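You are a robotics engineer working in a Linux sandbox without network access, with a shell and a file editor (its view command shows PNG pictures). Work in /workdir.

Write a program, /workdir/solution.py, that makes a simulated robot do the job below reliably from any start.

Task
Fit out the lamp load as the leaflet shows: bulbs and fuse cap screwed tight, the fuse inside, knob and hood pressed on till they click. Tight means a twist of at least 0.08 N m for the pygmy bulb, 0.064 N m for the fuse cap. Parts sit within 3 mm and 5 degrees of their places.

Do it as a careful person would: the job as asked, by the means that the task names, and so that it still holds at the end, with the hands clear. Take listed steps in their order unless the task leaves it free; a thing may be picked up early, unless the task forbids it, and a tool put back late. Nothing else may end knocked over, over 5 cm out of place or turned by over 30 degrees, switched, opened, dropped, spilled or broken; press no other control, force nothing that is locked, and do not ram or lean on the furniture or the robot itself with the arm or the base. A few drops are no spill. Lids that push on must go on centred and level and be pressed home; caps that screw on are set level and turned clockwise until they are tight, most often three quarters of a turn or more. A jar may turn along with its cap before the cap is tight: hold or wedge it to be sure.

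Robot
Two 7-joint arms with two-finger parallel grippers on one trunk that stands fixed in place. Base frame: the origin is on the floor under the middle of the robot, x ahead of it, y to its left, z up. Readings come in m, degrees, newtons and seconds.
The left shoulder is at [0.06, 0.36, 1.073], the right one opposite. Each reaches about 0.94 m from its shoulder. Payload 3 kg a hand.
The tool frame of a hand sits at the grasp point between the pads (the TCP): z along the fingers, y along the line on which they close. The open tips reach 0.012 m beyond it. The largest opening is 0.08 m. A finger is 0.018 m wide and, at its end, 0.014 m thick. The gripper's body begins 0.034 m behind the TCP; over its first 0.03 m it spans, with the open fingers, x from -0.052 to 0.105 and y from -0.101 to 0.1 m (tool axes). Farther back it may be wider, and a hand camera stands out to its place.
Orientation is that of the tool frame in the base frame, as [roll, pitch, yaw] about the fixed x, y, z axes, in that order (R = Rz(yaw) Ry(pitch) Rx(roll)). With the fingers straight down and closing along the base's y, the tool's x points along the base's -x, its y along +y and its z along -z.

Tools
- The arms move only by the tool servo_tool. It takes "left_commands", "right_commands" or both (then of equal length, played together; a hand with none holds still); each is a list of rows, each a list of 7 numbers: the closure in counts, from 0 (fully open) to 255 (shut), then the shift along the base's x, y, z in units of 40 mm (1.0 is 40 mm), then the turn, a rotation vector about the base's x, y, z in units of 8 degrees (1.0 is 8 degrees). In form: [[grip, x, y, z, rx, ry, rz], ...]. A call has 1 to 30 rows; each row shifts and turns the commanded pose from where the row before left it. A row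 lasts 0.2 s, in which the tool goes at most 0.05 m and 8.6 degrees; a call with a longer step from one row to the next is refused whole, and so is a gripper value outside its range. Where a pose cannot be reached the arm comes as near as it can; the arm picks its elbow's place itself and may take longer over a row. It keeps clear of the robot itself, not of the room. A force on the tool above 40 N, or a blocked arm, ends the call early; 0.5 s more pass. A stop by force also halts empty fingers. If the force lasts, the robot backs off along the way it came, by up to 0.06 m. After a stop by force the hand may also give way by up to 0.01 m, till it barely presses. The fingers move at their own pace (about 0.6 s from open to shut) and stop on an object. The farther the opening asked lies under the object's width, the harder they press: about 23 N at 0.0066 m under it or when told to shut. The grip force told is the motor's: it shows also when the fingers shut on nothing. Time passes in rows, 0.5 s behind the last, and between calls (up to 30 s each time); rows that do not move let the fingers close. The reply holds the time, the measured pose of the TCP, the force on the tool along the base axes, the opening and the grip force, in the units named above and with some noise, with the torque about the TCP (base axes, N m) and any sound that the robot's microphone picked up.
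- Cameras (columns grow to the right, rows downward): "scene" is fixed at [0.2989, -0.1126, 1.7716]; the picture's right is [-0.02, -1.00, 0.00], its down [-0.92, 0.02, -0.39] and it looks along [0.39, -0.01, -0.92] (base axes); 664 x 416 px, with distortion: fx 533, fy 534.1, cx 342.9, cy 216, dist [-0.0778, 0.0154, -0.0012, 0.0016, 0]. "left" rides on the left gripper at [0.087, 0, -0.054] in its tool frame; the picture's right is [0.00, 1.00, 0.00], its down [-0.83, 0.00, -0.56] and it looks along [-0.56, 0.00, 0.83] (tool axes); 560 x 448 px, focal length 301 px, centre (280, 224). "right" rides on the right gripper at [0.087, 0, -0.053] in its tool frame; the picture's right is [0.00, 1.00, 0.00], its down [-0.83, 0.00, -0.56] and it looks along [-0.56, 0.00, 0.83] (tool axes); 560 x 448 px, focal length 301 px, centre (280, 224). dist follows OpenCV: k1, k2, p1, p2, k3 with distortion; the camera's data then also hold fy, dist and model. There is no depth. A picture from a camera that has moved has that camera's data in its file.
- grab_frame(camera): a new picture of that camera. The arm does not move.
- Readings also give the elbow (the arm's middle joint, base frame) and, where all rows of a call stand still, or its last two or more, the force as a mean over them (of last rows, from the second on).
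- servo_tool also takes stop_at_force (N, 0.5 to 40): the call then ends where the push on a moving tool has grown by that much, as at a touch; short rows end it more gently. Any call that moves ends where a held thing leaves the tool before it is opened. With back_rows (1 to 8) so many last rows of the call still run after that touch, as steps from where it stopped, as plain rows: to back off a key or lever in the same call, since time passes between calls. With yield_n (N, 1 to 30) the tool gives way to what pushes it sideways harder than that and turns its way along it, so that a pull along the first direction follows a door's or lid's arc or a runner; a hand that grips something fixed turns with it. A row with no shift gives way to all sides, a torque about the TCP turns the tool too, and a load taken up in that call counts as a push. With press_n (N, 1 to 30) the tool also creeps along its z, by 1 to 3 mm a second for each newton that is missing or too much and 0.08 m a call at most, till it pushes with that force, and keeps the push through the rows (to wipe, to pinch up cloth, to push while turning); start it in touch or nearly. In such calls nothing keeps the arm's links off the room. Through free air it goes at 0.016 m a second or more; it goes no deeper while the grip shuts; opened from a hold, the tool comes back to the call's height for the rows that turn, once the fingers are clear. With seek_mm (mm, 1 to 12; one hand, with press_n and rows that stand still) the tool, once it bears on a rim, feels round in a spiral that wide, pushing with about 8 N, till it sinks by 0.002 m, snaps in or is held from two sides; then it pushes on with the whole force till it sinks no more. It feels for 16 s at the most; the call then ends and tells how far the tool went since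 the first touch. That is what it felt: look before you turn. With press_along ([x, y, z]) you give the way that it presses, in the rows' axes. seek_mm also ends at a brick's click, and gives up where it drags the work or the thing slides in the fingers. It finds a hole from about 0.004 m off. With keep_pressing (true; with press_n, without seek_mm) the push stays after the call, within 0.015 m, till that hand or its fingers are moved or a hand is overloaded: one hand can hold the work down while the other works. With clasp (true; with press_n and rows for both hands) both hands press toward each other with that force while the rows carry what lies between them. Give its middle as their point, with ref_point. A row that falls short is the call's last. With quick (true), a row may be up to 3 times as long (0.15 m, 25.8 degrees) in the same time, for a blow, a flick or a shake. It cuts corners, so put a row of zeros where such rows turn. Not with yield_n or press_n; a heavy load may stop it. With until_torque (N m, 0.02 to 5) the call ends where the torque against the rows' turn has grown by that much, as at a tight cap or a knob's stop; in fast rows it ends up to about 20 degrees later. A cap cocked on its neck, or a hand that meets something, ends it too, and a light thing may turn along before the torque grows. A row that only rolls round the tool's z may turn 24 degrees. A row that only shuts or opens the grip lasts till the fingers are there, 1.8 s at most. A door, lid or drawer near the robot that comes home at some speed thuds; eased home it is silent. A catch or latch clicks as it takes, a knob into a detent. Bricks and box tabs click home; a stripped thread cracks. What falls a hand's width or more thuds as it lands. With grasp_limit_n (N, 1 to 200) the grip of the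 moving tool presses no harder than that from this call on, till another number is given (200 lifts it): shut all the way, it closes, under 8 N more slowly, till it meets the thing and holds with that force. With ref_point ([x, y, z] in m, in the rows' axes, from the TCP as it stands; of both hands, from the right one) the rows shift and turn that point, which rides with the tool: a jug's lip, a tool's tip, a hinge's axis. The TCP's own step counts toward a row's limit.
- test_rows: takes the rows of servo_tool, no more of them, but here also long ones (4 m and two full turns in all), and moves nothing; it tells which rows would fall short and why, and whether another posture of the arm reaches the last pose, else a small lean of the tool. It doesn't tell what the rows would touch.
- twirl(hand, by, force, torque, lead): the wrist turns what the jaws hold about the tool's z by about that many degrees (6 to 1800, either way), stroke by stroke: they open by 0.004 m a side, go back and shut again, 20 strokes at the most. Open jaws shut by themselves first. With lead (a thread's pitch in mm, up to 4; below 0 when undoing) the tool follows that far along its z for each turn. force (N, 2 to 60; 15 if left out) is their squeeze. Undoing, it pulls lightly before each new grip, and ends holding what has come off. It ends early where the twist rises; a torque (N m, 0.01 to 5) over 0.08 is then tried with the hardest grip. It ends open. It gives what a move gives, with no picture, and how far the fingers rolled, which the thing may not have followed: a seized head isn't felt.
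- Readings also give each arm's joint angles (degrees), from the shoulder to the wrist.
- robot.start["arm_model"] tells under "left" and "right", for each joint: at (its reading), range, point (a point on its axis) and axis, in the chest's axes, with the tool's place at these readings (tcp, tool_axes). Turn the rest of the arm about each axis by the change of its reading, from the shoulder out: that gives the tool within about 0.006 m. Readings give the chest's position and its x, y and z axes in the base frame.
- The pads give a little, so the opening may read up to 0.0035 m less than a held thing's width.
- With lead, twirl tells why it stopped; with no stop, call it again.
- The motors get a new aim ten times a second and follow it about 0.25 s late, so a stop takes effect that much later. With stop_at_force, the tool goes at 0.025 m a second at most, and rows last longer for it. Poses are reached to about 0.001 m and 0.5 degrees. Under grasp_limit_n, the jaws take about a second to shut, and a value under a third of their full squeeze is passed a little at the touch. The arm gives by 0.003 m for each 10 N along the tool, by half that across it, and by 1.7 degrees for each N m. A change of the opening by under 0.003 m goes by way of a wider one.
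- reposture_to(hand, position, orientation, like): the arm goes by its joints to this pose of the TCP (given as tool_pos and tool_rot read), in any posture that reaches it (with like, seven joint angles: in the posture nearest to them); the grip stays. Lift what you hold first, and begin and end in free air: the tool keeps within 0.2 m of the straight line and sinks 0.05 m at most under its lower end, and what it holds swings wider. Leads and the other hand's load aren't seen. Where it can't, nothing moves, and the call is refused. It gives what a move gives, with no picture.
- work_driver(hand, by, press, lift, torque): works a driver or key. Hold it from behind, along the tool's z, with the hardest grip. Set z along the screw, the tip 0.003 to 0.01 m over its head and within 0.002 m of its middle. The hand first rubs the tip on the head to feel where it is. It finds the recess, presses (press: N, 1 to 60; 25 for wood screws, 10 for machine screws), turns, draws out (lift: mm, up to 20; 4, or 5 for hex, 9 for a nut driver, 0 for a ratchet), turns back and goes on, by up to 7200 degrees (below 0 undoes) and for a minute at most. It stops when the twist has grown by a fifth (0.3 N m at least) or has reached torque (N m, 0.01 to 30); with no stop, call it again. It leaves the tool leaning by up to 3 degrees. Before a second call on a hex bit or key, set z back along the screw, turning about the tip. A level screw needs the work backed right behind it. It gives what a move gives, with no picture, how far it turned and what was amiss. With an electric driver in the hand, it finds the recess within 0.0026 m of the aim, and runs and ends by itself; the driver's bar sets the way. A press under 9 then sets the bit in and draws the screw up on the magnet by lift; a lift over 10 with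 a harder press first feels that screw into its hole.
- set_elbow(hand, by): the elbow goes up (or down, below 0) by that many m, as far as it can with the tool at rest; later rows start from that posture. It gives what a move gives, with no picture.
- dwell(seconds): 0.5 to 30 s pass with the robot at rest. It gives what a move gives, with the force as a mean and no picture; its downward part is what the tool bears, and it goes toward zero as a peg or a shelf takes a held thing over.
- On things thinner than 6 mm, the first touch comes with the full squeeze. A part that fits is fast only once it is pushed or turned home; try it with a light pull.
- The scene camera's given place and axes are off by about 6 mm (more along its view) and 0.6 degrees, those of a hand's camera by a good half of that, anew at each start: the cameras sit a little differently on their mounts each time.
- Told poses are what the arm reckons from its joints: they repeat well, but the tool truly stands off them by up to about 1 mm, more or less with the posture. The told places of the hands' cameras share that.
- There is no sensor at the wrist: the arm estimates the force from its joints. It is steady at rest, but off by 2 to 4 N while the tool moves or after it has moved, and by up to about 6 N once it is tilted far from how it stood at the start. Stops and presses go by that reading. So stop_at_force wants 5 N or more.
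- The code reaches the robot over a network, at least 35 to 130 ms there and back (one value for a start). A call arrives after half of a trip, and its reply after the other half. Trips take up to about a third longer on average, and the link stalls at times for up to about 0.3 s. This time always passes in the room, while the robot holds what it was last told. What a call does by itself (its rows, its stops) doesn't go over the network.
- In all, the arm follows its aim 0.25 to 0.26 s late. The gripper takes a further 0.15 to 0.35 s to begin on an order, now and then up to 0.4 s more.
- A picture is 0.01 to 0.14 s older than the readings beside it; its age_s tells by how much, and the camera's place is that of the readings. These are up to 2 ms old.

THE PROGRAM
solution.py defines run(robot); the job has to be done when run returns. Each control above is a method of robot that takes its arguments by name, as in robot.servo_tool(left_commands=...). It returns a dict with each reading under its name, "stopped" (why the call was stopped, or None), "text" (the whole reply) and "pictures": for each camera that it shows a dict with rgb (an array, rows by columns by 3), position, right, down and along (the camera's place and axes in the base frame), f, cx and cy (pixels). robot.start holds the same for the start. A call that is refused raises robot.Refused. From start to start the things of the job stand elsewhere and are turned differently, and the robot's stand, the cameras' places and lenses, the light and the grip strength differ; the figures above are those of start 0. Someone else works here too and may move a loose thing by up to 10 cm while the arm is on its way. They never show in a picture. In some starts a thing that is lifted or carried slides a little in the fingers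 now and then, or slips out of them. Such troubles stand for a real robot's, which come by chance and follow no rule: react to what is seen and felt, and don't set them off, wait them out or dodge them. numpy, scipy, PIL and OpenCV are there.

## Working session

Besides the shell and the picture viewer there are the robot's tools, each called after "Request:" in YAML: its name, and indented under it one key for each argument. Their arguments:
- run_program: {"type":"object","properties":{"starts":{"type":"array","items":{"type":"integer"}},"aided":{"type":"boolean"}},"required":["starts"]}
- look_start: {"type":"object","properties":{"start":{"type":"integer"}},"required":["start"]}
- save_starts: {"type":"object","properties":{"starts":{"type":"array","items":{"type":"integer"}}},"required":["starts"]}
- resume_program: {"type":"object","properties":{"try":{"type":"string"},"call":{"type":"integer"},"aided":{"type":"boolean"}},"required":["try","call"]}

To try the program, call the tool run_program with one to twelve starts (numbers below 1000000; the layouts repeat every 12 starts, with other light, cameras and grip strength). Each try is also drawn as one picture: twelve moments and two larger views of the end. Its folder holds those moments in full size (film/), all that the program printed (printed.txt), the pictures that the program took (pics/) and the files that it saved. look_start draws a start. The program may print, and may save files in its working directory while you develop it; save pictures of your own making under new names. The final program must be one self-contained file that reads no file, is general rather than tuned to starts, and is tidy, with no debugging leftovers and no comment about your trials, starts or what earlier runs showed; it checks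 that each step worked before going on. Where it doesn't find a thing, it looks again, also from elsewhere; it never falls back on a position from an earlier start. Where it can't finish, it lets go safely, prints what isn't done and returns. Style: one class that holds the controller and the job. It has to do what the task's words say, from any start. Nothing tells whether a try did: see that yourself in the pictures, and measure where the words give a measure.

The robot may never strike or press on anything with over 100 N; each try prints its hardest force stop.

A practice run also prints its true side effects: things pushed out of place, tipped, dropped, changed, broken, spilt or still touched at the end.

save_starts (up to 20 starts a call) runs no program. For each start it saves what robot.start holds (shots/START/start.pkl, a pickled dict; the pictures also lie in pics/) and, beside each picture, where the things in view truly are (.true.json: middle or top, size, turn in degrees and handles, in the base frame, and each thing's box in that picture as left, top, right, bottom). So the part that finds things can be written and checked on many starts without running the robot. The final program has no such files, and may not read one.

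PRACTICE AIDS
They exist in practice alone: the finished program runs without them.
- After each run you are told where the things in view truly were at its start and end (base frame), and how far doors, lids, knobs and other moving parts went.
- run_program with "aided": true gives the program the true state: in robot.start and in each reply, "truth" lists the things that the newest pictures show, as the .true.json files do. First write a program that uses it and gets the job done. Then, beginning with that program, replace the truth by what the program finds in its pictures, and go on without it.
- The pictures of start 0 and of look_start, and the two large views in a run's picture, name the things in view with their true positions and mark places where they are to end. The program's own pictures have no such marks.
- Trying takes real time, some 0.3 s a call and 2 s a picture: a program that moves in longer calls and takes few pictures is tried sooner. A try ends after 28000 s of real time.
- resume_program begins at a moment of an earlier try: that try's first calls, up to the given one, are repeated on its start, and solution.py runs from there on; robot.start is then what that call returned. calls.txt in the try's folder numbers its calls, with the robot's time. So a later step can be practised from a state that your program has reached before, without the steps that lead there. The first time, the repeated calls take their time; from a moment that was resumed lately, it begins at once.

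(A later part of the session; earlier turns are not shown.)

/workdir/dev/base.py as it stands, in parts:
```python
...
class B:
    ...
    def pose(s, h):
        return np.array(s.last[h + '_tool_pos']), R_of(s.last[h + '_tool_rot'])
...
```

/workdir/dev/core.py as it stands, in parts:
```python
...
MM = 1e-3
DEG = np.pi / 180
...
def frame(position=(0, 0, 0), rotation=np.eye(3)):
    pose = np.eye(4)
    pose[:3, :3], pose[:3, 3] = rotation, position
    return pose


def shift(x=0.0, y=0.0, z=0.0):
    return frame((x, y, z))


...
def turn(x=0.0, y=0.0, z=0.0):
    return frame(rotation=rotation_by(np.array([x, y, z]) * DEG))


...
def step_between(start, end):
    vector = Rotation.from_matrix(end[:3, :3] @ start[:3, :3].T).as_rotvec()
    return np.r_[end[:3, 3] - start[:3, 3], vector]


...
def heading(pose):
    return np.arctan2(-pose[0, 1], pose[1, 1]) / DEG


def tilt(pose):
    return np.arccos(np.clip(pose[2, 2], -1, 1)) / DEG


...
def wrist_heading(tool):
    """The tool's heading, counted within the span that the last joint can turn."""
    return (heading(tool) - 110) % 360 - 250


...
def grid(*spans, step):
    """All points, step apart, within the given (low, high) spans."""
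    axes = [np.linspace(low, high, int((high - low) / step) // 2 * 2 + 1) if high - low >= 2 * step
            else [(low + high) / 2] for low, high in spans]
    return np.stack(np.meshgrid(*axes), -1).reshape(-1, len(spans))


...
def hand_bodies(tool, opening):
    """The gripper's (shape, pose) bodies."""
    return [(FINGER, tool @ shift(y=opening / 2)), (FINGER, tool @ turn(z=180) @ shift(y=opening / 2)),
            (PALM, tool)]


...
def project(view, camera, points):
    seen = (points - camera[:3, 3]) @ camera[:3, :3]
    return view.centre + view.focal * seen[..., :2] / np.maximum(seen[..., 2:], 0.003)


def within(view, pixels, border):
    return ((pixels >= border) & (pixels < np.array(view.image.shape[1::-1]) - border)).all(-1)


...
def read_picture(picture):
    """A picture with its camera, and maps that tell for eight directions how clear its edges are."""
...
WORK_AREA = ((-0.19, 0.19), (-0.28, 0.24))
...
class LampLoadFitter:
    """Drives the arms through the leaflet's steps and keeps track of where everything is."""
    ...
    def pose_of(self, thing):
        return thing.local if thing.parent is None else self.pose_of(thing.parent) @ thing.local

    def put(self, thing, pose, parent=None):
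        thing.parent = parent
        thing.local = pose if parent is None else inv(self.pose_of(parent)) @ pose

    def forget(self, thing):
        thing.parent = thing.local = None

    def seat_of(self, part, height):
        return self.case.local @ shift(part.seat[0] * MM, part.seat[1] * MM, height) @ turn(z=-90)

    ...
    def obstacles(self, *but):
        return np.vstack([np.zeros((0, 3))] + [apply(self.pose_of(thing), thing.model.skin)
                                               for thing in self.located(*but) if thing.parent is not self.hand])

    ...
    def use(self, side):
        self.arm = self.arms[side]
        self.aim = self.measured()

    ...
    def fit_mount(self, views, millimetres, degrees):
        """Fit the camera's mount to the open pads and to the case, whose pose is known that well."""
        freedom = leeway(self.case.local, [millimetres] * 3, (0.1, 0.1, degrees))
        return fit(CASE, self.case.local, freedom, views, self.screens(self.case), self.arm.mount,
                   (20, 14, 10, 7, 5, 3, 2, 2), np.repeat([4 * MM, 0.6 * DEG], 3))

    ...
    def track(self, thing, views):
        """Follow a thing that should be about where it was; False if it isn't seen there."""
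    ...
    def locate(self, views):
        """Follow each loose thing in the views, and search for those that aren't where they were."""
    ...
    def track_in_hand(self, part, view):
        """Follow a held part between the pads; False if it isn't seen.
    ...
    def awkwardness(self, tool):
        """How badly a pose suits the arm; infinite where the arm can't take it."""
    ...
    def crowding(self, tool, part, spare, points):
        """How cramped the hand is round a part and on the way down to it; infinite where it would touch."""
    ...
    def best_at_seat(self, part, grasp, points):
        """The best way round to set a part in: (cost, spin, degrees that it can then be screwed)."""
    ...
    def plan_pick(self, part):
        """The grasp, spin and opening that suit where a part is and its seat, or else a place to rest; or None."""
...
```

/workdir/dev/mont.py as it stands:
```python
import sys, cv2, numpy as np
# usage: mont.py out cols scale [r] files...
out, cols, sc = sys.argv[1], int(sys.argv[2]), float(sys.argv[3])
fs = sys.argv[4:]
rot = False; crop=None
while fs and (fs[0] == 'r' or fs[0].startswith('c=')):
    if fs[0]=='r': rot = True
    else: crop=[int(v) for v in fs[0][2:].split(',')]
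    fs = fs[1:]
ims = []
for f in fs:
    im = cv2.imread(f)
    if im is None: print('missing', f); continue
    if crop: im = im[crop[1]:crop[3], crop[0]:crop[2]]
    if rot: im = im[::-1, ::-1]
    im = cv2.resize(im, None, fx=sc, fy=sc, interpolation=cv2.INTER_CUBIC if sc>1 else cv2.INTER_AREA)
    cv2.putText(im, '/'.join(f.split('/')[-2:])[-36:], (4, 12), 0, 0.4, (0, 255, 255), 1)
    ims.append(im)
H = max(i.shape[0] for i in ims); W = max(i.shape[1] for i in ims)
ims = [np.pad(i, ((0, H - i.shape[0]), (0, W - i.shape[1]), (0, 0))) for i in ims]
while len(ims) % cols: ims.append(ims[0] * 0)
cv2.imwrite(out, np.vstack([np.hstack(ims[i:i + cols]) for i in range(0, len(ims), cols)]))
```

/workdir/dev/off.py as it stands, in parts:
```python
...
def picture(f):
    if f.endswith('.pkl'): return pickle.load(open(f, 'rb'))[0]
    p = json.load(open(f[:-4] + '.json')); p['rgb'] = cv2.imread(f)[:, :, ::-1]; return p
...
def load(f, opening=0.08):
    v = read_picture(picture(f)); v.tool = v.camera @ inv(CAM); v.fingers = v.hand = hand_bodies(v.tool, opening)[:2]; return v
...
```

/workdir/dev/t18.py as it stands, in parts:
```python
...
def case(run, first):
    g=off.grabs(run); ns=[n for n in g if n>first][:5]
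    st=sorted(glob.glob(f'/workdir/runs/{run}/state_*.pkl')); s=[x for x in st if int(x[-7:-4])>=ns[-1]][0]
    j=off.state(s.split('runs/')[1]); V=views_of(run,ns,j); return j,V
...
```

View /tmp/m205.png

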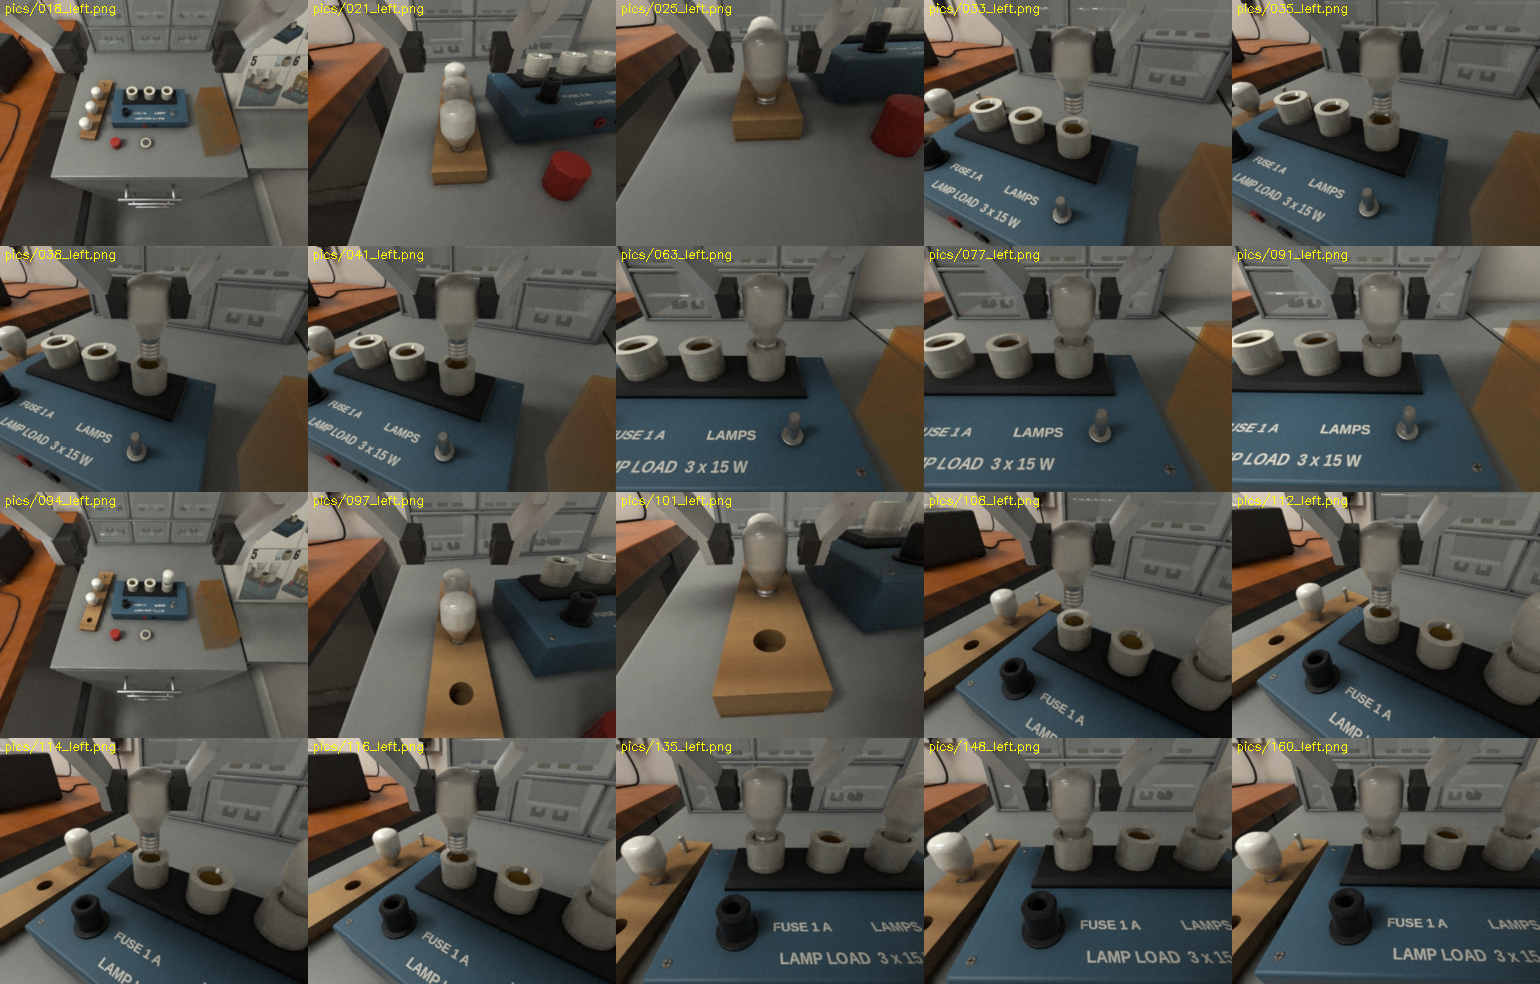

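View /tmp/mfuse.png

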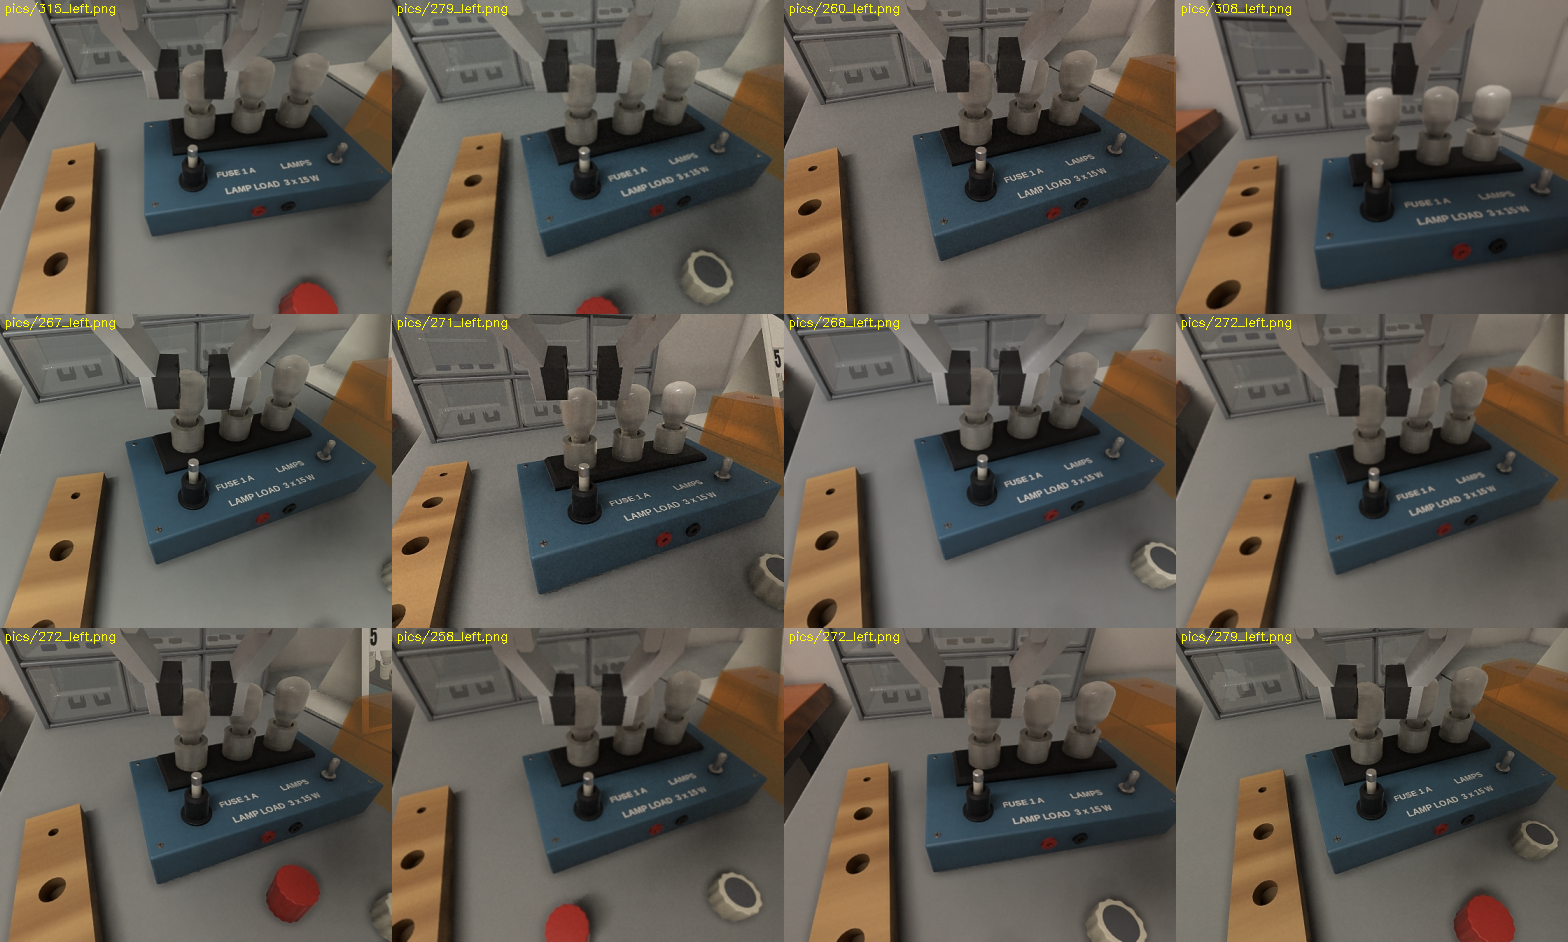

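```bash
cd /workdir; sed -n 462,520p solution.py; sed -n 632,984p solution.py
```

```text
    def __init__(self, robot):
        self.robot = robot
        self.reply = start = robot.start
        self.arms = {side: Record(side=side, mount=np.eye(4), posture=list(start[f'{side}_joint angles']),
                                  eye=inv(tool_pose(start, side)) @ read_picture(start['pictures'][side]).camera,
                                  shoulder=np.add(start['chest position'], start['arm_model'][side]['point'][0]))
                     for side in ('left', 'right')}
        self.arm = self.aim = None
        self.opening = OPEN
        self.clicked = False
        self.mishaps = []
        self.origin = None
        self.floor = -np.inf
        self.grey = None

        def thing(**facts):
            return Record(parent=None, local=None, stance=None, done=False, **facts)

        self.hand = thing(name='hand')
        self.case = thing(name='case', model=CASE, tint='blue')
        self.rack = thing(name='rack', model=RACK, tint='brown')
        self.leaflet = thing(name='leaflet', model=LEAFLET, tint=None)
        self.bulbs = [thing(seat=socket, **BULB_KIND) for socket in SOCKETS]
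        self.fuse = thing(seat=HOLDER, **FUSE_KIND)
        self.cap = thing(seat=HOLDER, **CAP_KIND)
        self.knob = thing(seat=SHAFT, **KNOB_KIND)
        self.hood = thing(seat=SOCKETS[2], **HOOD_KIND)
        self.parts = [*self.bulbs, self.fuse, self.cap, self.knob, self.hood]
        self.things = [self.case, self.rack, self.hood, self.leaflet, *self.parts[:-1]]

    # ------------------------------------------------------------ where things are

    def pose_of(self, thing):
        return thing.local if thing.parent is None else self.pose_of(thing.parent) @ thing.local

    def put(self, thing, pose, parent=None):
        thing.parent = parent
        thing.local = pose if parent is None else inv(self.pose_of(parent)) @ pose

    def forget(self, thing):
        thing.parent = thing.local = None

    def seat_of(self, part, height):
        return self.case.local @ shift(part.seat[0] * MM, part.seat[1] * MM, height) @ turn(z=-90)

    def is_located(self, thing):
        return thing.local is not None and (thing.parent is None or self.is_located(thing.parent))

    def located(self, *but):
        return [thing for thing in self.things if self.is_located(thing) and not any(thing is b for b in but)]

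    def screens(self, thing):
        """The bodies that can hide a thing from the camera."""
        return [(other.model, self.pose_of(other)) for other in self.located(thing, self.hood, self.leaflet)]

    def obstacles(self, *but):
        return np.vstack([np.zeros((0, 3))] + [apply(self.pose_of(thing), thing.model.skin)
                                               for thing in self.located(*but) if thing.parent is not self.hand])

    # ------------------------------------------------------------ looking

    def look(self):
        view = read_picture(self.robot.grab_frame(camera=self.arm.side)['pictures'][self.arm.side])
        view.tool = self.hand.local = view.camera @ inv(self.arm.eye)
        view.fingers = hand_bodies(view.tool, self.reading('grip_width'))[:2]
        return view

    def look_at(self, target, distance, yaw, lean):
        tool = hand_down(yaw, lean)
        tool[:3, 3] = target - apply(tool @ self.arm.eye, (0, 0, distance))
        for _ in range(2):
            if self.travel(self.raised_clear(tool, OPEN, self.obstacles()), None if self.load() else OPEN):
                break
        return self.look()

    def look_round(self, viewpoints):
        return [self.look_at(self.origin + offset, *rest) for offset, *rest in viewpoints]

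    def sight_case(self, target):
        """Look for the blue case round a target; gives the view and the case's pose, if it is there."""
        view = self.look_at(target, 0.42, 0, -5)
        blue = tints(view, np.median(view.image.reshape(-1, 3), axis=0))['blue']
        blobs = cv2.findContours(blue.astype(np.uint8), cv2.RETR_EXTERNAL, cv2.CHAIN_APPROX_NONE)[0]
        fits = [fit(CASE, pose, leeway(pose, (10, 10, 20), (1, 1, 4)), [view], [], self.arm.mount, (6, 4, 3, 2))
                for blob in sorted(blobs, key=cv2.contourArea)[-3:] if cv2.contourArea(blob) > 1000
                for pose in fit_to_blob(CASE.outlines[0], blob[:, 0].astype(float), view, view.camera)]
        best = max(fits, key=lambda result: result.support * (result.seen > 100), default=None)
        return view, resting(best.pose, shift(z=best.pose[2, 3])) if best and best.support > 0.6 else None

    def fit_mount(self, views, millimetres, degrees):
        """Fit the camera's mount to the open pads and to the case, whose pose is known that well."""
        freedom = leeway(self.case.local, [millimetres] * 3, (0.1, 0.1, degrees))
        return fit(CASE, self.case.local, freedom, views, self.screens(self.case), self.arm.mount,
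                   (20, 14, 10, 7, 5, 3, 2, 2), np.repeat([4 * MM, 0.6 * DEG], 3))

    def find_case(self):
        """Find the case, then measure it and the camera's mount from several sides; gives the views."""
        for ahead, aside in ((0.7, -0.3), (0.72, -0.25), (0.65, -0.35), (0.65, -0.1), (0.6, -0.5), (0.55, -0.3)):
            view, pose = self.sight_case(self.arm.shoulder + (ahead, aside, -0.3))
            if pose is None:
                continue
            self.case.local, self.origin, self.floor = pose, pose[:3, 3], pose[2, 3]
            views = [view] + self.look_round(VIEWPOINTS[1:])
            best = self.fit_mount(views, 10, 3)
            if best.support > 0.75:
                break
        else:
            raise RuntimeError('the case was not found')
        self.case.local, self.arm.mount = best.pose, best.mount
        self.origin, self.floor = best.pose[:3, 3], best.pose[2, 3]
        self.case.stance = shift(z=self.floor)
        pixels = project(view, view.camera, self.origin + grid(*WORK_AREA, (0, 0), step=0.01))
        self.grey = np.median(view.image[tuple(pixels[within(view, pixels, 1)].astype(int).T[::-1])], axis=0)
        return views

    def refine(self, thing, pose, views, spreads=STANDING):
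        """Fit a thing that rests somewhere, starting within some millimetres and degrees of its pose."""
        freedom = leeway(pose, *spreads, frame(apply(pose, thing.model.middle)))
        result = fit(thing.model, pose, freedom, views, self.screens(thing), self.arm.mount, (4, 4, 3, 2, 2))
        result.support *= result.seen / (result.seen + 3)
        return result

    def track(self, thing, views):
        """Follow a thing that should be about where it was; False if it isn't seen there."""
        if not self.is_located(thing):
            return False
        pose = resting(self.pose_of(thing), thing.stance)
        step = 2 * min(norm(view.camera[:3, 3] - pose[:3, 3]) / view.focal for view in views)
        spots = pose[:3, 3] + grid((-4 * MM, 4 * MM), (-4 * MM, 4 * MM), (0, 0), step=min(step, 2 * MM))
        guess = scan(thing.model, [frame(rotation=pose[:3, :3])], spots, views, self.screens(thing), self.arm.mount)[0]
        best = unless_beaten(self.refine(thing, pose, views), self.refine(thing, guess, views))
        if best.support > 0.45:
            self.put(thing, best.pose, thing.parent)
        return best.support > 0.45

    def tinted(self, thing, spots, views, slack):
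        """For each view and spot: 1 if the thing's colour shows there, -1 if not, 0 if out of the picture."""
        votes = np.zeros((len(views), len(spots)))
        for vote, view in zip(votes, views):
            mask = cv2.dilate(tints(view, self.grey)[thing.tint].astype(np.uint8), np.ones((slack, slack)))
            pixels = project(view, view.camera @ self.arm.mount, spots)
            seen = within(view, pixels, 1)
            vote[seen] = 2.0 * mask[tuple(pixels[seen].astype(int).T[::-1])] - 1
        return votes

    def strays(self, part, views):
        """Clumps of spots, clear of all known things, that show a part's colour from all sides."""
        spots = self.origin + grid(*WORK_AREA, (0.003, 0.09), step=2.5 * MM)
        votes = self.tinted(part, spots, views, 3)
        keep = (votes > 0).sum(0) > 1
        if self.is_located(self.leaflet):
            keep &= apply(inv(self.leaflet.local), spots)[:, 1] > 0.01
        keep[keep] = cKDTree(self.obstacles()).query(spots[keep])[0] > 0.3 * part.width
        spots, votes = spots[keep], votes[:, keep]
        for (vote, view), body in product(zip(votes, views), self.screens(part)):
            vote[hidden(view.camera[:3, 3], spots, *body)] = 0
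        weights = np.maximum((votes > 0).sum(0) - 2 * (votes < 0).sum(0) - 1, 0)
        weights[spots[:, 2] < self.floor + part.width] *= 3
        for _ in range(6):
            spots, weights = spots[weights > 0], weights[weights > 0]
            if len(spots):
                cells = np.unique(np.round(spots / 0.012), axis=0, return_inverse=True)[1].ravel()
                near = norm(spots - spots[cells == np.bincount(cells, weights ** 2).argmax()].mean(0), axis=1) < 0.02
                yield spots[near]
                weights[near] = 0

    def likely_places(self, thing, views):
        """Where to try a thing, the likeliest first, each with the trust that a match there earns."""
        def place(trust, spots, stances, parent=None, spreads=STANDING):
            return Record(trust=trust, spots=np.array(spots), stances=stances, parent=parent, spreads=spreads)

        if thing is self.leaflet:
            spots = self.origin + grid((-0.2, 0.15), (-0.3, -0.18), (0, 0), step=3 * MM)
            yield place(0.15, spots, [turn(z=yaw) for yaw in range(-9, 10, 3)])
            return
        if thing.name not in ('bulb', 'fuse'):
            spots = self.origin + grid(*WORK_AREA, (0, 0), step=2.5 * MM)
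            votes = self.tinted(thing, spots + (0, 0, thing.model.middle[2]), views, 13)
            stances = [turn(z=yaw) for yaw in range(0, dict(case=360, rack=180, hood=180).get(thing.name, 1), 4)]
            stances += [shift(z=thing.model.size[2]) @ turn(y=180)] * (thing is self.cap or thing is self.knob)
            yield place(0.04, spots[(votes > 0).sum(0) > 1.5 * (votes < 0).sum(0)], stances)
        elif self.is_located(self.rack):
            for hole in sorted(apply(self.rack.local, [(hole * MM, 0, 4 * MM) for hole in RACK_HOLES]), key=norm):
                if all(norm(self.pose_of(other)[:3, 3] - hole) > 0.01 for other in self.located()):
                    yield place(0.13, [hole], [np.eye(4)], self.rack, IN_HOLE)
        if thing is self.case or thing is self.rack:
            return
        seats = [self.seat_of(thing, height) for height in np.arange(thing.home, thing.rest + 3 * MM, MM)]
        yield place(0.02, [seat[:3, 3] for seat in seats], [frame(rotation=seats[0][:3, :3])],
                    None if thing is self.knob or thing is self.hood else self.case)
        for spots in self.strays(thing, views) if thing is not self.hood else []:
            yield place(-0.03, spots, [stance @ frame(-thing.model.middle) for stance in TUMBLES], spreads=TUMBLED)

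    def is_buried(self, part, pose):
        """Whether a pose lies in the worktop or in another thing, as it does where a fit has caught on lettering."""
        return (apply(pose, part.model.corners)[:, 2].min() < self.floor - 3 * MM
                or gap(self.screens(part), apply(pose, [part.model.middle]), -np.inf, 2 * MM) < MM)

    def search(self, thing, views):
        """Look for a thing all over the work area, however it may have come to rest."""
        self.forget(thing)
        score, found = 0.6, None
        for place in self.likely_places(thing, views):
            tries = scan(thing.model, place.stances, place.spots, views, self.screens(thing), self.arm.mount)[:6]
            fits = [self.refine(thing, pose, views, place.spreads) for pose in tries]
            fits = [result for result in fits if place.spreads is not TUMBLED or not self.is_buried(thing, result.pose)]
            best = max(fits, key=lambda result: result.support * np.sqrt(result.seen), default=None)
            if best and best.support + place.trust > score:
                score, found = best.support + place.trust, (best.pose, place.parent)
            if score > 0.76:
                break
        if found:
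            pose, parent = found
            askew = tilt(pose) > 3
            thing.stance = shift(z=pose[2, 3]) @ turn(y=tilt(pose) * askew)
            self.put(thing, unrolled(pose) if askew else pose, parent)

    def is_loose(self, thing):
        return not (thing.done or thing is self.leaflet or thing.parent and self.is_located(thing))

    def locate(self, views):
        """Follow each loose thing in the views, and search for those that aren't where they were."""
        for group in ([self.case], [self.rack], self.things[2:]):
            for thing in group:
                if self.is_loose(thing) and not self.track(thing, views):
                    self.forget(thing)
            for thing in group:
                if not thing.done and not self.is_located(thing):
                    self.search(thing, views)
            if not self.is_located(self.case):
                return

    def survey(self, part):
        """Bring the places of the loose things up to date; look from all sides if one is missing."""
        views = self.look_round(VIEWPOINTS[:1])
        if all(self.track(thing, views) for thing in self.things if self.is_loose(thing)):
            return
        self.locate(views + self.look_round(VIEWPOINTS[1:]))
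        for thing in (self.case, part):
            if not self.is_located(thing):
                self.locate(self.look_round(OTHER_VIEWPOINTS))
            if not self.is_located(thing):
                raise RuntimeError(f'the {thing.name} was not found')

    def track_in_hand(self, part, view):
        """Follow a held part between the pads; False if it isn't seen.

        One view tells little of its depth, so a slide straight down is preferred to any other.
        """
        pose, others = self.pose_of(part), self.screens(part)
        spots = pose[:3, 3] + grid((0, 0), (0, 0), (-0.03 if part is self.hood else -0.014, 0.004), step=0.4 * MM)
        guess = scan(part.model, [frame(rotation=pose[:3, :3])], spots, [view], others, self.arm.mount)[0]
        best = unless_beaten(*(fit(part.model, start, leeway(start, (0.3, 0.3, 2), (0.5, 0.5, 0.5)), [view], others,
                                   self.arm.mount, (3, 2, 2)) for start in (pose, guess)))
        if best.support < 0.75:
            stances = [frame(rotation=view.tool[:3, :3]) @ turn(y=pitch) @ part.local for pitch in range(-24, 25, 4)]
            spots = apply(view.tool, grid((-0.012, 0.012), (0, 0), (-0.012, 0.012), step=0.7 * MM))
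            for guess in scan(part.model, stances, spots, [view], others, self.arm.mount)[:4]:
                freedom = leeway(guess, (3, 0.5, 3), (1, 6, 1), view.tool)
                slid = fit(part.model, guess, freedom, [view], others, self.arm.mount, (3, 2, 2))
                best = unless_beaten(best, slid, 0.15)
        if best.support > 0.35:
            self.put(part, best.pose, self.hand)
        return best.support > 0.35

    def track_on_rim(self, part):
        """Correct a held part's pose while its foot stands on the rim of its seat, which tells its depth."""
        view = self.look()
        if self.track_in_hand(part, view) and self.track(self.case, [view]):
            pose, ray = self.pose_of(part), self.pose_of(part)[:3, 3] - (view.camera @ self.arm.mount)[:3, 3]
            pose = frame(ray * (self.seat_of(part, part.mouth)[2, 3] - pose[2, 3]) / ray[2]) @ pose
            freedom = leeway(pose, (2, 2, 0.1), (8, 8, 8))
            best = fit(part.model, pose, freedom, [view], self.screens(part), self.arm.mount, (6, 4, 3, 2, 2))
            if best.support > 0.6:
                self.put(part, best.pose, self.hand)

    def height_in_seat(self, part, view, expected):
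        """How high a part's foot stands in its seat, or None if the part isn't seen there."""
        self.track(self.case, [view])
        others = self.screens(part)
        spots = self.seat_of(part, expected)[:3, 3] + grid((0, 0), (0, 0), (-6 * MM, 6 * MM), step=0.5 * MM)
        stance = frame(rotation=self.seat_of(part, 0)[:3, :3])
        pose = scan(part.model, [stance], spots, [view], others, self.arm.mount)[0]
        freedom = leeway(pose, (0.3, 0.3, 3), (1, 1, 0.5))
        best = fit(part.model, pose, freedom, [view], others, self.arm.mount, (3, 2, 2))
        if best.support < 0.4:
            return None
        height = apply(inv(self.case.local), best.pose[:3, 3])[2]
        self.put(part, self.seat_of(part, height), self.case)
        return height

    # ------------------------------------------------------------ planning

    def awkwardness(self, tool):
        """How badly a pose suits the arm; infinite where the arm can't take it."""
        fingers = tool[:3, 2]
        wrist = tool[:3, 3] - 0.207 * fingers - self.arm.shoulder
        along = wrist @ fingers
        stretch = np.hypot(along, norm(wrist - along * fingers) - 0.088)
        swing = wrist_heading(tool) - np.arctan2(wrist[1], wrist[0]) / DEG
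        outward = fingers[:2] @ wrist[:2] / norm(wrist[:2])
        least, most = SWINGS[self.arm.side]
        failures = sum(is_near(tool, mishap, 0.015, 15) for mishap in self.mishaps)
        if stretch > REACH or not least < swing < most or -fingers[2] < max(0.15, 0.8 * outward) or failures > 2:
            return np.inf
        return abs(swing) / 150 + 30 * max(stretch - 0.69, 0) + 2 * max(fingers[2] + 0.65, 0) + failures

    def crowding(self, tool, part, spare, points):
        """How cramped the hand is round a part and on the way down to it; infinite where it would touch."""
        room = ROOMY
        for lift, spare in ((0, spare), (0, 0), (0.012, spare), (0.025, spare)):
            room = gap(hand_bodies(shift(z=lift) @ tool, part.width + spare), points, self.floor, room)
            if room < 1.2 * MM:
                return np.inf
        return ROOMY / room - 1

    def best_turn(self, part, pose, grasp, spare, points):
        """The best way round for a grasp on a part at some pose: (cost, spin about the part's axis)."""
        spins = (0, 180) if part is self.hood or 20 < tilt(pose) < 160 else range(0, 360, 10)
        middle = apply(pose, [part.model.middle])
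        best = (np.inf, 0)
        for cost, spin in sorted((self.awkwardness(pose @ turn(z=spin) @ grasp), spin) for spin in spins):
            if cost >= best[0]:
                break
            tool = pose @ turn(z=spin) @ grasp
            cost += self.crowding(tool, part, spare, points)
            cost += any(hidden(apply(tool, self.arm.eye[:3, 3]), middle, *body)[0]
                        for body in self.screens(part) if body[0] is not CASE and body[0] is not RACK)
            best = min(best, (cost, spin), key=BY_COST)
        return best

    def best_stroke(self, part, grasp, points):
        """The widest free swing for screwing with a grasp: (cost, first spin, degrees)."""
        spins = np.arange(160, -50, -4)
        tools = [self.seat_of(part, part.home) @ turn(z=spin) @ grasp for spin in spins]
        costs = np.array([self.awkwardness(tool) for tool in tools])
        for k in np.flatnonzero(np.isfinite(costs)):
            costs[k] += self.crowding(tools[k], part, 7 * MM, points)
        return min((30 / count + 0.15 * costs[k:k + count + 1].max(), spins[k], 4 * count)
                   for count in range(5, 25) for k in range(len(spins) - count))

    def best_at_seat(self, part, grasp, points):
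        """The best way round to set a part in: (cost, spin, degrees that it can then be screwed)."""
        if part.pitch and tilt(grasp) > 135:
            stroke = self.best_stroke(part, grasp, points)
            if stroke[0] < np.inf:
                return stroke
        cost, spin = self.best_turn(part, self.seat_of(part, part.rest), grasp, 10 * MM, points)
        return cost + 3 * bool(part.pitch), spin, 0

    def free_places(self, part, stance, points):
        """Poses on the worktop in which a part has room round it, the roomiest first."""
        stance = stance @ frame(-part.model.middle)
        stance = shift(z=-apply(stance, part.model.corners)[:, 2].min()) @ stance
        poses = [frame(self.origin + spot) @ stance for spot in grid(*SPARE_AREA, (0, 0), step=0.018)]
        rooms = [gap([(part.model, pose)], points, -np.inf, 0.05) - 0.03 * norm(pose[:3, 3] - self.origin)
                 for pose in poses]
        return [poses[k] for k in np.argsort(rooms)[::-1] if rooms[k] > 0]

    def rests(self, part):
        """The stances in which a part may be put down, the best first; a squat one rights itself from a slant."""
        if part is self.hood:
            return [np.eye(4), turn(z=90)]
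        lying = [turn(z=yaw) @ turn(y=90) for yaw in (160, 190, 120, 230, 80, 270)]
        slanting = [turn(z=yaw) @ turn(y=25) for yaw in (160, -20, 120, -60)]
        return [np.eye(4), *slanting, *lying] if part is self.cap or part is self.knob else lying

    def best_rest(self, part, grasp, points):
        """The best way to put a part down on the worktop, for a new grip: (cost, the part's pose)."""
        for rank, stance in enumerate(self.rests(part)):
            for pose in self.free_places(part, stance, points)[:4]:
                cost, spin = self.best_turn(part, pose, grasp, 14 * MM, points)
                if cost < np.inf:
                    return 3 * rank + cost, pose @ turn(z=spin)
        return np.inf, None

    def grasps(self, part):
        """The grasps for a part that stands, in its own frame, with their costs."""
        if part is self.hood:  # off its middle, so that the camera sees its foot
            return [(abs(lean - 30) / 40 + aside / 0.04, shift(x=-aside, z=part.holds[0]) @ hand_down(0, lean))
                    for lean in range(10, 51, 5) for aside in (0.025, 0.035, 0.045, 0.055, 0.065)]
        return [(abs(lean - 18) / 40 + rank / 3, shift(z=hold) @ hand_down(0, lean))
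                for lean in range(10, 41, 5) for rank, hold in enumerate(part.holds)]

    def side_grasps(self, part):
        """Grasps across a round part, with the fingertips drawn back from the surface that it may lie on."""
        found = []
        for lean in (*range(-140, -39, 5), *range(40, 141, 5)) if part is not self.hood else ():
            overlap = (0.4 * part.width - 0.9 * MM - 9 * MM * abs(np.cos(lean * DEG))) / abs(np.sin(lean * DEG))
            grasp = shift(z=0.73 * part.model.size[2]) @ hand_down(0, lean) @ shift(z=overlap - 12 * MM)
            if overlap > -0.5 * MM and gap([(PALM, grasp)], part.model.skin, -1, ROOMY) == ROOMY:
                found.append((3, grasp))
        return found

    def plan_pick(self, part):
        """The grasp, spin and opening that suit where a part is and its seat, or else a place to rest; or None."""
        points, pose = self.obstacles(part), self.pose_of(part)
        goals = (self.best_at_seat, self.best_rest) if self.arm.side == 'left' else (self.best_rest,)
        for best_at_goal, spare in product(goals, (14 * MM, 5 * MM)):
            best = (np.inf, None, None)
            for cost, grasp in sorted(self.grasps(part) + self.side_grasps(part), key=BY_COST):
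                if cost >= best[0]:
                    break
                here, spin = self.best_turn(part, pose, grasp, spare, points)
                if cost + here < best[0]:
                    best = min(best, (cost + here + best_at_goal(part, grasp, points)[0], grasp, spin), key=BY_COST)
            if best[0] < np.inf:
                return best[1], best[2], part.width + spare
        return None

    # ------------------------------------------------------------ handling
```

```bash
cd /workdir/dev; cat off.py; cat build.sh; python3 mont.py /tmp/m.png 3 0.9 r ../runs/048_start207/pics/{404,408,429,433,454,458}_left.png; for n in 404 408 429 433 454 458 460 464; do python3 -c "
import json;j=json.load(open('../runs/048_start207/pics/${n}_left.json'));print($n,j['position'],j['along'],j['right'])"; done
```

```text
"""offline helpers"""
import sys, json, glob, pickle, time
sys.path.insert(0, '/workdir/dev')
import numpy as np, cv2
def picture(f):
    if f.endswith('.pkl'): return pickle.load(open(f, 'rb'))[0]
    p = json.load(open(f[:-4] + '.json')); p['rgb'] = cv2.imread(f)[:, :, ::-1]; return p
def survey_files(i): return sorted(glob.glob(f'/workdir/runs/010_start{i}/pics/*_left.png'))[1:]
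def truth(i): return json.load(open(f'/workdir/runs/010_start{i}/truth.json'))
exec(open('/workdir/dev/src/a_geom.py').read() + open('/workdir/dev/src/b_vision.py').read())
_s = pickle.load(open('/workdir/shots/0/start.pkl', 'rb'))
CAM = inv(frame(_s['left_tool_pos'], Rotation.from_euler('xyz', _s['left_tool_rot'], degrees=True).as_matrix())) @ read_picture(_s['pictures']['left']).camera
def load(f, opening=0.08):
    v = read_picture(picture(f)); v.tool = v.camera @ inv(CAM); v.fingers = v.hand = hand_bodies(v.tool, opening)[:2]; return v
def draw(view, mount, items, sc=2, others=(), rot=True, hand=True):
    im = cv2.resize(np.clip(view.image[:, :, ::-1] * 1.3, 0, 255).astype(np.uint8), None, fx=sc, fy=sc, interpolation=cv2.INTER_CUBIC)
    cam = view.camera @ mount
    for model, pose in items:
        pts, n = trace(view, cam, model, pose, [o for o in list(others) + (view.hand if hand else []) if o[1] is not pose], 3)
        for u, v in (project(view, cam, apply(pose, pts)) + 0.5) * sc - 0.5:
            cv2.circle(im, (int(u * 16), int(v * 16)), 12, (0, 255, 0), -1, cv2.LINE_AA, 4)
    return im[::-1, ::-1] if rot else im
def fmt(T): return '(%.1f %.1f %.1f) yaw %.2f tilt %.2f' % (*(T[:3, 3] * 1e3), heading(T), tilt(T))
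def fm(m): s = step_between(np.eye(4), m); return str((s[:3] * 1e3).round(2)) + str((s[3:] / DEG).round(2))
def state(path):
    import core
    class U(pickle.Unpickler):
        def persistent_load(self, k): return getattr(core, k)
    j = core.LampLoadFitter.__new__(core.LampLoadFitter); j.__dict__.update(U(open('/workdir/runs/' + path, 'rb')).load())
    if 'arm' not in j.__dict__:
        j.arm = core.Record(side='left', eye=j.eye, mount=j.mount, shoulder=j.shoulder)
        j.arms = dict(left=j.arm, right=core.Record(side='right', eye=j.eye, mount=j.mount, shoulder=j.shoulder * (1, -1, 1)))
    return j
def pics(run): return sorted(glob.glob(f'/workdir/runs/{run}/pics/*_left.png'))
def grabs(run): return [int(l.split()[0][1:]) for l in open(f'/workdir/runs/{run}/log.txt') if l.strip().endswith('grab_frame')]
def pic(run, n):
    g = grabs(run); return pics(run)[-len(g):][g.index(n)]
#!/bin/bash
# build.sh [clean | hookfile]
cd /workdir/dev/src
cat a_geom.py b_vision.py c_job.py d_job.py > ../core.py
python3 - "$1" <<'P'
import sys, textwrap
core = open('../core.py').read(); arg = sys.argv[1]
if arg != 'clean':
    hook = textwrap.indent(open('/workdir/dev/' + arg).read(), '    ').strip() if arg else 'pass'
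    core += open('z_debug.py').read().replace('HOOK', hook)
compile(core, 'solution.py', 'exec')
open('/workdir/solution.py', 'w').write(core)
P
404 [0.6382, -0.114, 0.8121] [0.896, 0.0943, -0.434] [-0.1093, 0.9939, -0.0095]
408 [0.6386, -0.1143, 0.8362] [0.8955, 0.0943, -0.4348] [-0.1092, 0.994, -0.0094]
429 [0.5443, -0.1008, 0.8119] [0.9009, 0.0057, -0.434] [-0.0099, 0.9999, -0.0074]
433 [0.544, -0.1008, 0.836] [0.9007, 0.0057, -0.4344] [-0.0099, 0.9999, -0.0077]
454 [0.5447, -0.0997, 0.8122] [0.9009, -0.002, -0.434] [0.0003, 1.0, -0.0039]
458 [0.5445, -0.0995, 0.8364] [0.9006, -0.0015, -0.4346] [0.0002, 1.0, -0.0032]
460 [0.8327, 0.1845, 0.9267] [-0.0984, -0.8963, -0.4324] [0.9944, -0.1051, -0.0086]
464 [0.8333, 0.1848, 0.8581] [-0.1037, -0.8974, -0.4289] [0.9935, -0.1137, -0.0024]
```

View /tmp/m.png

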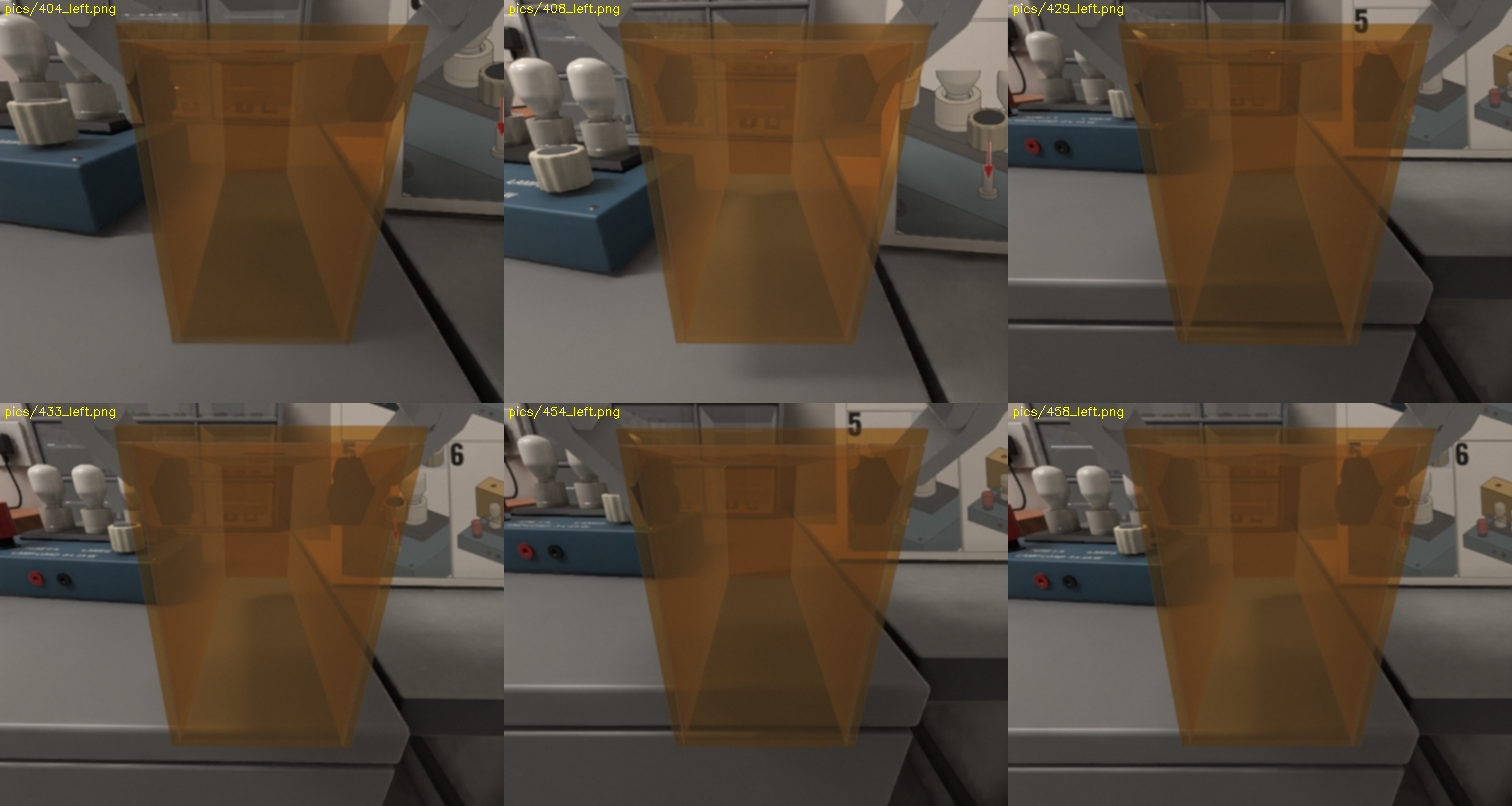

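```bash
cd /workdir/dev; cmp core.py ../solution.py && echo core-same; sed -n 1,140p ../solution.py | grep -n "REACH\|SWINGS\|SPARE_AREA\|WORK_AREA\|ROOMY\|HOOD\|VIEWPOINTS"; grep -n "REACH =\|SWINGS =\|SPARE_AREA =\|WORK_AREA =\|ROOMY =\|HOOD_KIND =\|HOOD =" -A2 ../solution.py
cat > t24.py <<'E'
# replay the hood's planning of a clean run offline
import sys, json, pickle, numpy as np
sys.path.insert(0,'/workdir/dev')
from off import picture
import core
from core import *
S=json.load(open('/tmp/seg_207.json'))
st=pickle.load(open('/workdir/shots/3/start.pkl','rb'))
class R: start=st
j=LampLoadFitter(R); j.use('left')
def load(f,opening=0.08):
    v=read_picture(picture(f)); v.tool=j.hand.local=v.camera@inv(j.arm.eye); v.fingers=hand_bodies(v.tool,opening)[:2]; return v
views=[load(f) for f in S[0][:5]]
j.case.local=frame((0.795,0.06,0.74))
b=j.fit_mount(views,10,3); j.case.local,j.arm.mount=b.pose,b.mount
j.origin,j.floor=b.pose[:3,3],b.pose[2,3]; j.case.stance=shift(z=j.floor)
v=views[0]; px=project(v,v.camera,j.origin+grid(*WORK_AREA,(0,0),step=0.01)); j.grey=np.median(v.image[tuple(px[within(v,px,1)].astype(int).T[::-1])],axis=0)
j.locate(views)
print('support',b.support,[(t.name,None if t.local is None else j.pose_of(t)[:3,3].round(3)) for t in j.things])
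for p in j.parts[:-1]:
    j.put(p,j.seat_of(p,p.home),j.case); p.done=True
vs=[load(f) for f in S[-2][:5]]
for _ in range(2): print(j.track(j.case,vs))
print('case',j.case.local[:3,3],heading(j.case.local))
v=load(S[-3][0]); print([j.track(t,[v]) for t in (j.case,j.rack,j.hood)])
pickle.dump((j.case.local,j.hood.local),open('/tmp/x.pkl','wb'))
pts=j.obstacles(j.hood)
def report(grasp):
    for spin in (0,180):
        tool=j.seat_of(j.hood,j.hood.rest)@turn(z=spin)@grasp
        f=tool[:3,2]; w=tool[:3,3]-0.207*f-j.arm.shoulder; al=w@f
        print('   spin',spin,'stretch %.4f'%np.hypot(al,norm(w-al*f)-0.088),'swing %.1f'%(wrist_heading(tool)-np.arctan2(w[1],w[0])/DEG),'awk',j.awkwardness(tool),'crowd',j.crowding(tool,j.hood,10*MM,pts))
for seg,k in ((S[-3],1),(S[-2],5),(S[-1],5)):
    if k>1:
        j.forget(j.hood); j.locate([load(f) for f in seg[:5]]); pts=j.obstacles(j.hood)
    print('hood at',j.hood.local[:3,3].round(4),round(heading(j.hood.local),1))
    grasp,spin,op=j.plan_pick(j.hood); print('plan',grasp[:3,3].round(4),tilt(grasp),spin); report(grasp)
    v1,v2=load(seg[k],op),load(seg[k+1],op)
    print(j.track(j.hood,[v1]),j.track(j.hood,[v2]),j.track(j.hood,[v1,v2]))
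    v3=load(seg[k+2],j.hood.width)
    tool=j.pose_of(j.hood)@turn(z=spin)@grasp
    j.hood.parent,j.hood.local=j.hand,inv(grasp)
    print('in hand',j.track_in_hand(j.hood,v3),step_between(inv(grasp),j.hood.local).round(4)); report(inv(j.hood.local))
    print('   best',j.best_at_seat(j.hood,inv(j.hood.local),pts))
E
python3 t24.py
```

```text
core-same
175:HOOD = shape([block((-74, 74), (-26.5, 26.5), (0, 80))], spacing=4)
176-LEAFLET = shape([np.vstack([block((0, 3), (-420, 0), (0,)), block((140, 143), (-420, 0), (265,))]),
177-                 block((0, 193), (-420, 0), (0, 1.5))], spacing=8)
--
432:HOOD_KIND = kind('hood', HOOD, 'brown', width=53, holds=(70,), squeeze=FULL_SQUEEZE,
433-                 clear=103, mouth=44, rest=37, home=37)
434-
--
437:REACH = 0.707  # from the shoulder to the wrist
438:SWINGS = dict(left=(-198, 108), right=(-60, 30))  # a wider swing would turn the right elbow out to the wall
439:ROOMY = 6 * MM
440-TWIST_MARGIN = 1.25
441-
--
443:WORK_AREA = ((-0.19, 0.19), (-0.28, 0.24))
444:SPARE_AREA = ((-0.125, -0.085), (-0.16, 0.16))
445-VIEWPOINTS = [((-0.045, -0.01, 0.02), 0.42, 0, -5), ((-0.02, 0.06, 0.035), 0.28, 35, 0),
446-              ((0, 0, 0.035), 0.21, -20, 22), ((0, 0, 0.035), 0.22, -90, 10), ((-0.03, -0.09, 0.035), 0.32, -50, 0)]
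support 0.9337648153305054 [('case', array([0.796, 0.061, 0.74 ])), ('rack', array([0.832, 0.212, 0.74 ])), ('hood', array([ 0.764, -0.101,  0.739])), ('leaflet', array([ 0.779, -0.169,  0.742])), ('bulb', array([0.762, 0.206, 0.744])), ('bulb', array([0.809, 0.21 , 0.744])), ('bulb', array([0.855, 0.213, 0.744])), ('fuse', array([0.902, 0.217, 0.744])), ('fuse cap', array([0.707, 0.008, 0.739])), ('knob', array([0.684, 0.064, 0.74 ]))]
True
True
case [0.79724973 0.06056907 0.73987011] -5.98441480079025
[True, True, True]
hood at [ 0.7647 -0.1009  0.739 ] 5.8
plan [-0.025  0.     0.07 ] 150.0 0
   spin 0 stretch 0.7066 swing -83.4 awk 1.0537238013357197 crowd 0.0
   spin 180 stretch 0.7754 swing 113.9 awk inf crowd 0.0
True True True
in hand True [-0.0002  0.0003 -0.0006 -0.0039  0.0009  0.0059]
   spin 0 stretch 0.7075 swing -83.2 awk inf crowd 0.0
   spin 180 stretch 0.7746 swing 114.1 awk inf crowd 0.0
   best (inf, 0, 0)
hood at [ 0.6704 -0.0998  0.7389] -179.6
plan [-0.025  0.     0.07 ] 150.0 180
   spin 0 stretch 0.7063 swing -83.3 awk 1.0448004984902262 crowd 0.0
   spin 180 stretch 0.7755 swing 113.9 awk inf crowd 0.0
True True True
in hand True [-0.0001  0.0001 -0.0005 -0.0024  0.0027  0.0056]
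   spin 0 stretch 0.7069 swing -83.1 awk 1.0613981261244412 crowd 0.0
   spin 180 stretch 0.7752 swing 114.2 awk inf crowd 0.0
   best (np.float64(2.061398126124441), 0, 0)
hood at [ 0.6709 -0.1     0.739 ] 179.9
plan [-0.025  0.     0.07 ] 150.0 180
   spin 0 stretch 0.7060 swing -83.2 awk 1.035988580393482 crowd 0.0
   spin 180 stretch 0.7758 swing 114.0 awk inf crowd 0.0
True True True
in hand True [-0.0002  0.     -0.0002 -0.0017  0.0029 -0.0019]
   spin 0 stretch 0.7064 swing -83.4 awk 1.0475350900444016 crowd 0.0
   spin 180 stretch 0.7757 swing 114.0 awk inf crowd 0.0
   best (np.float64(2.0475350900444016), 0, 0)
```

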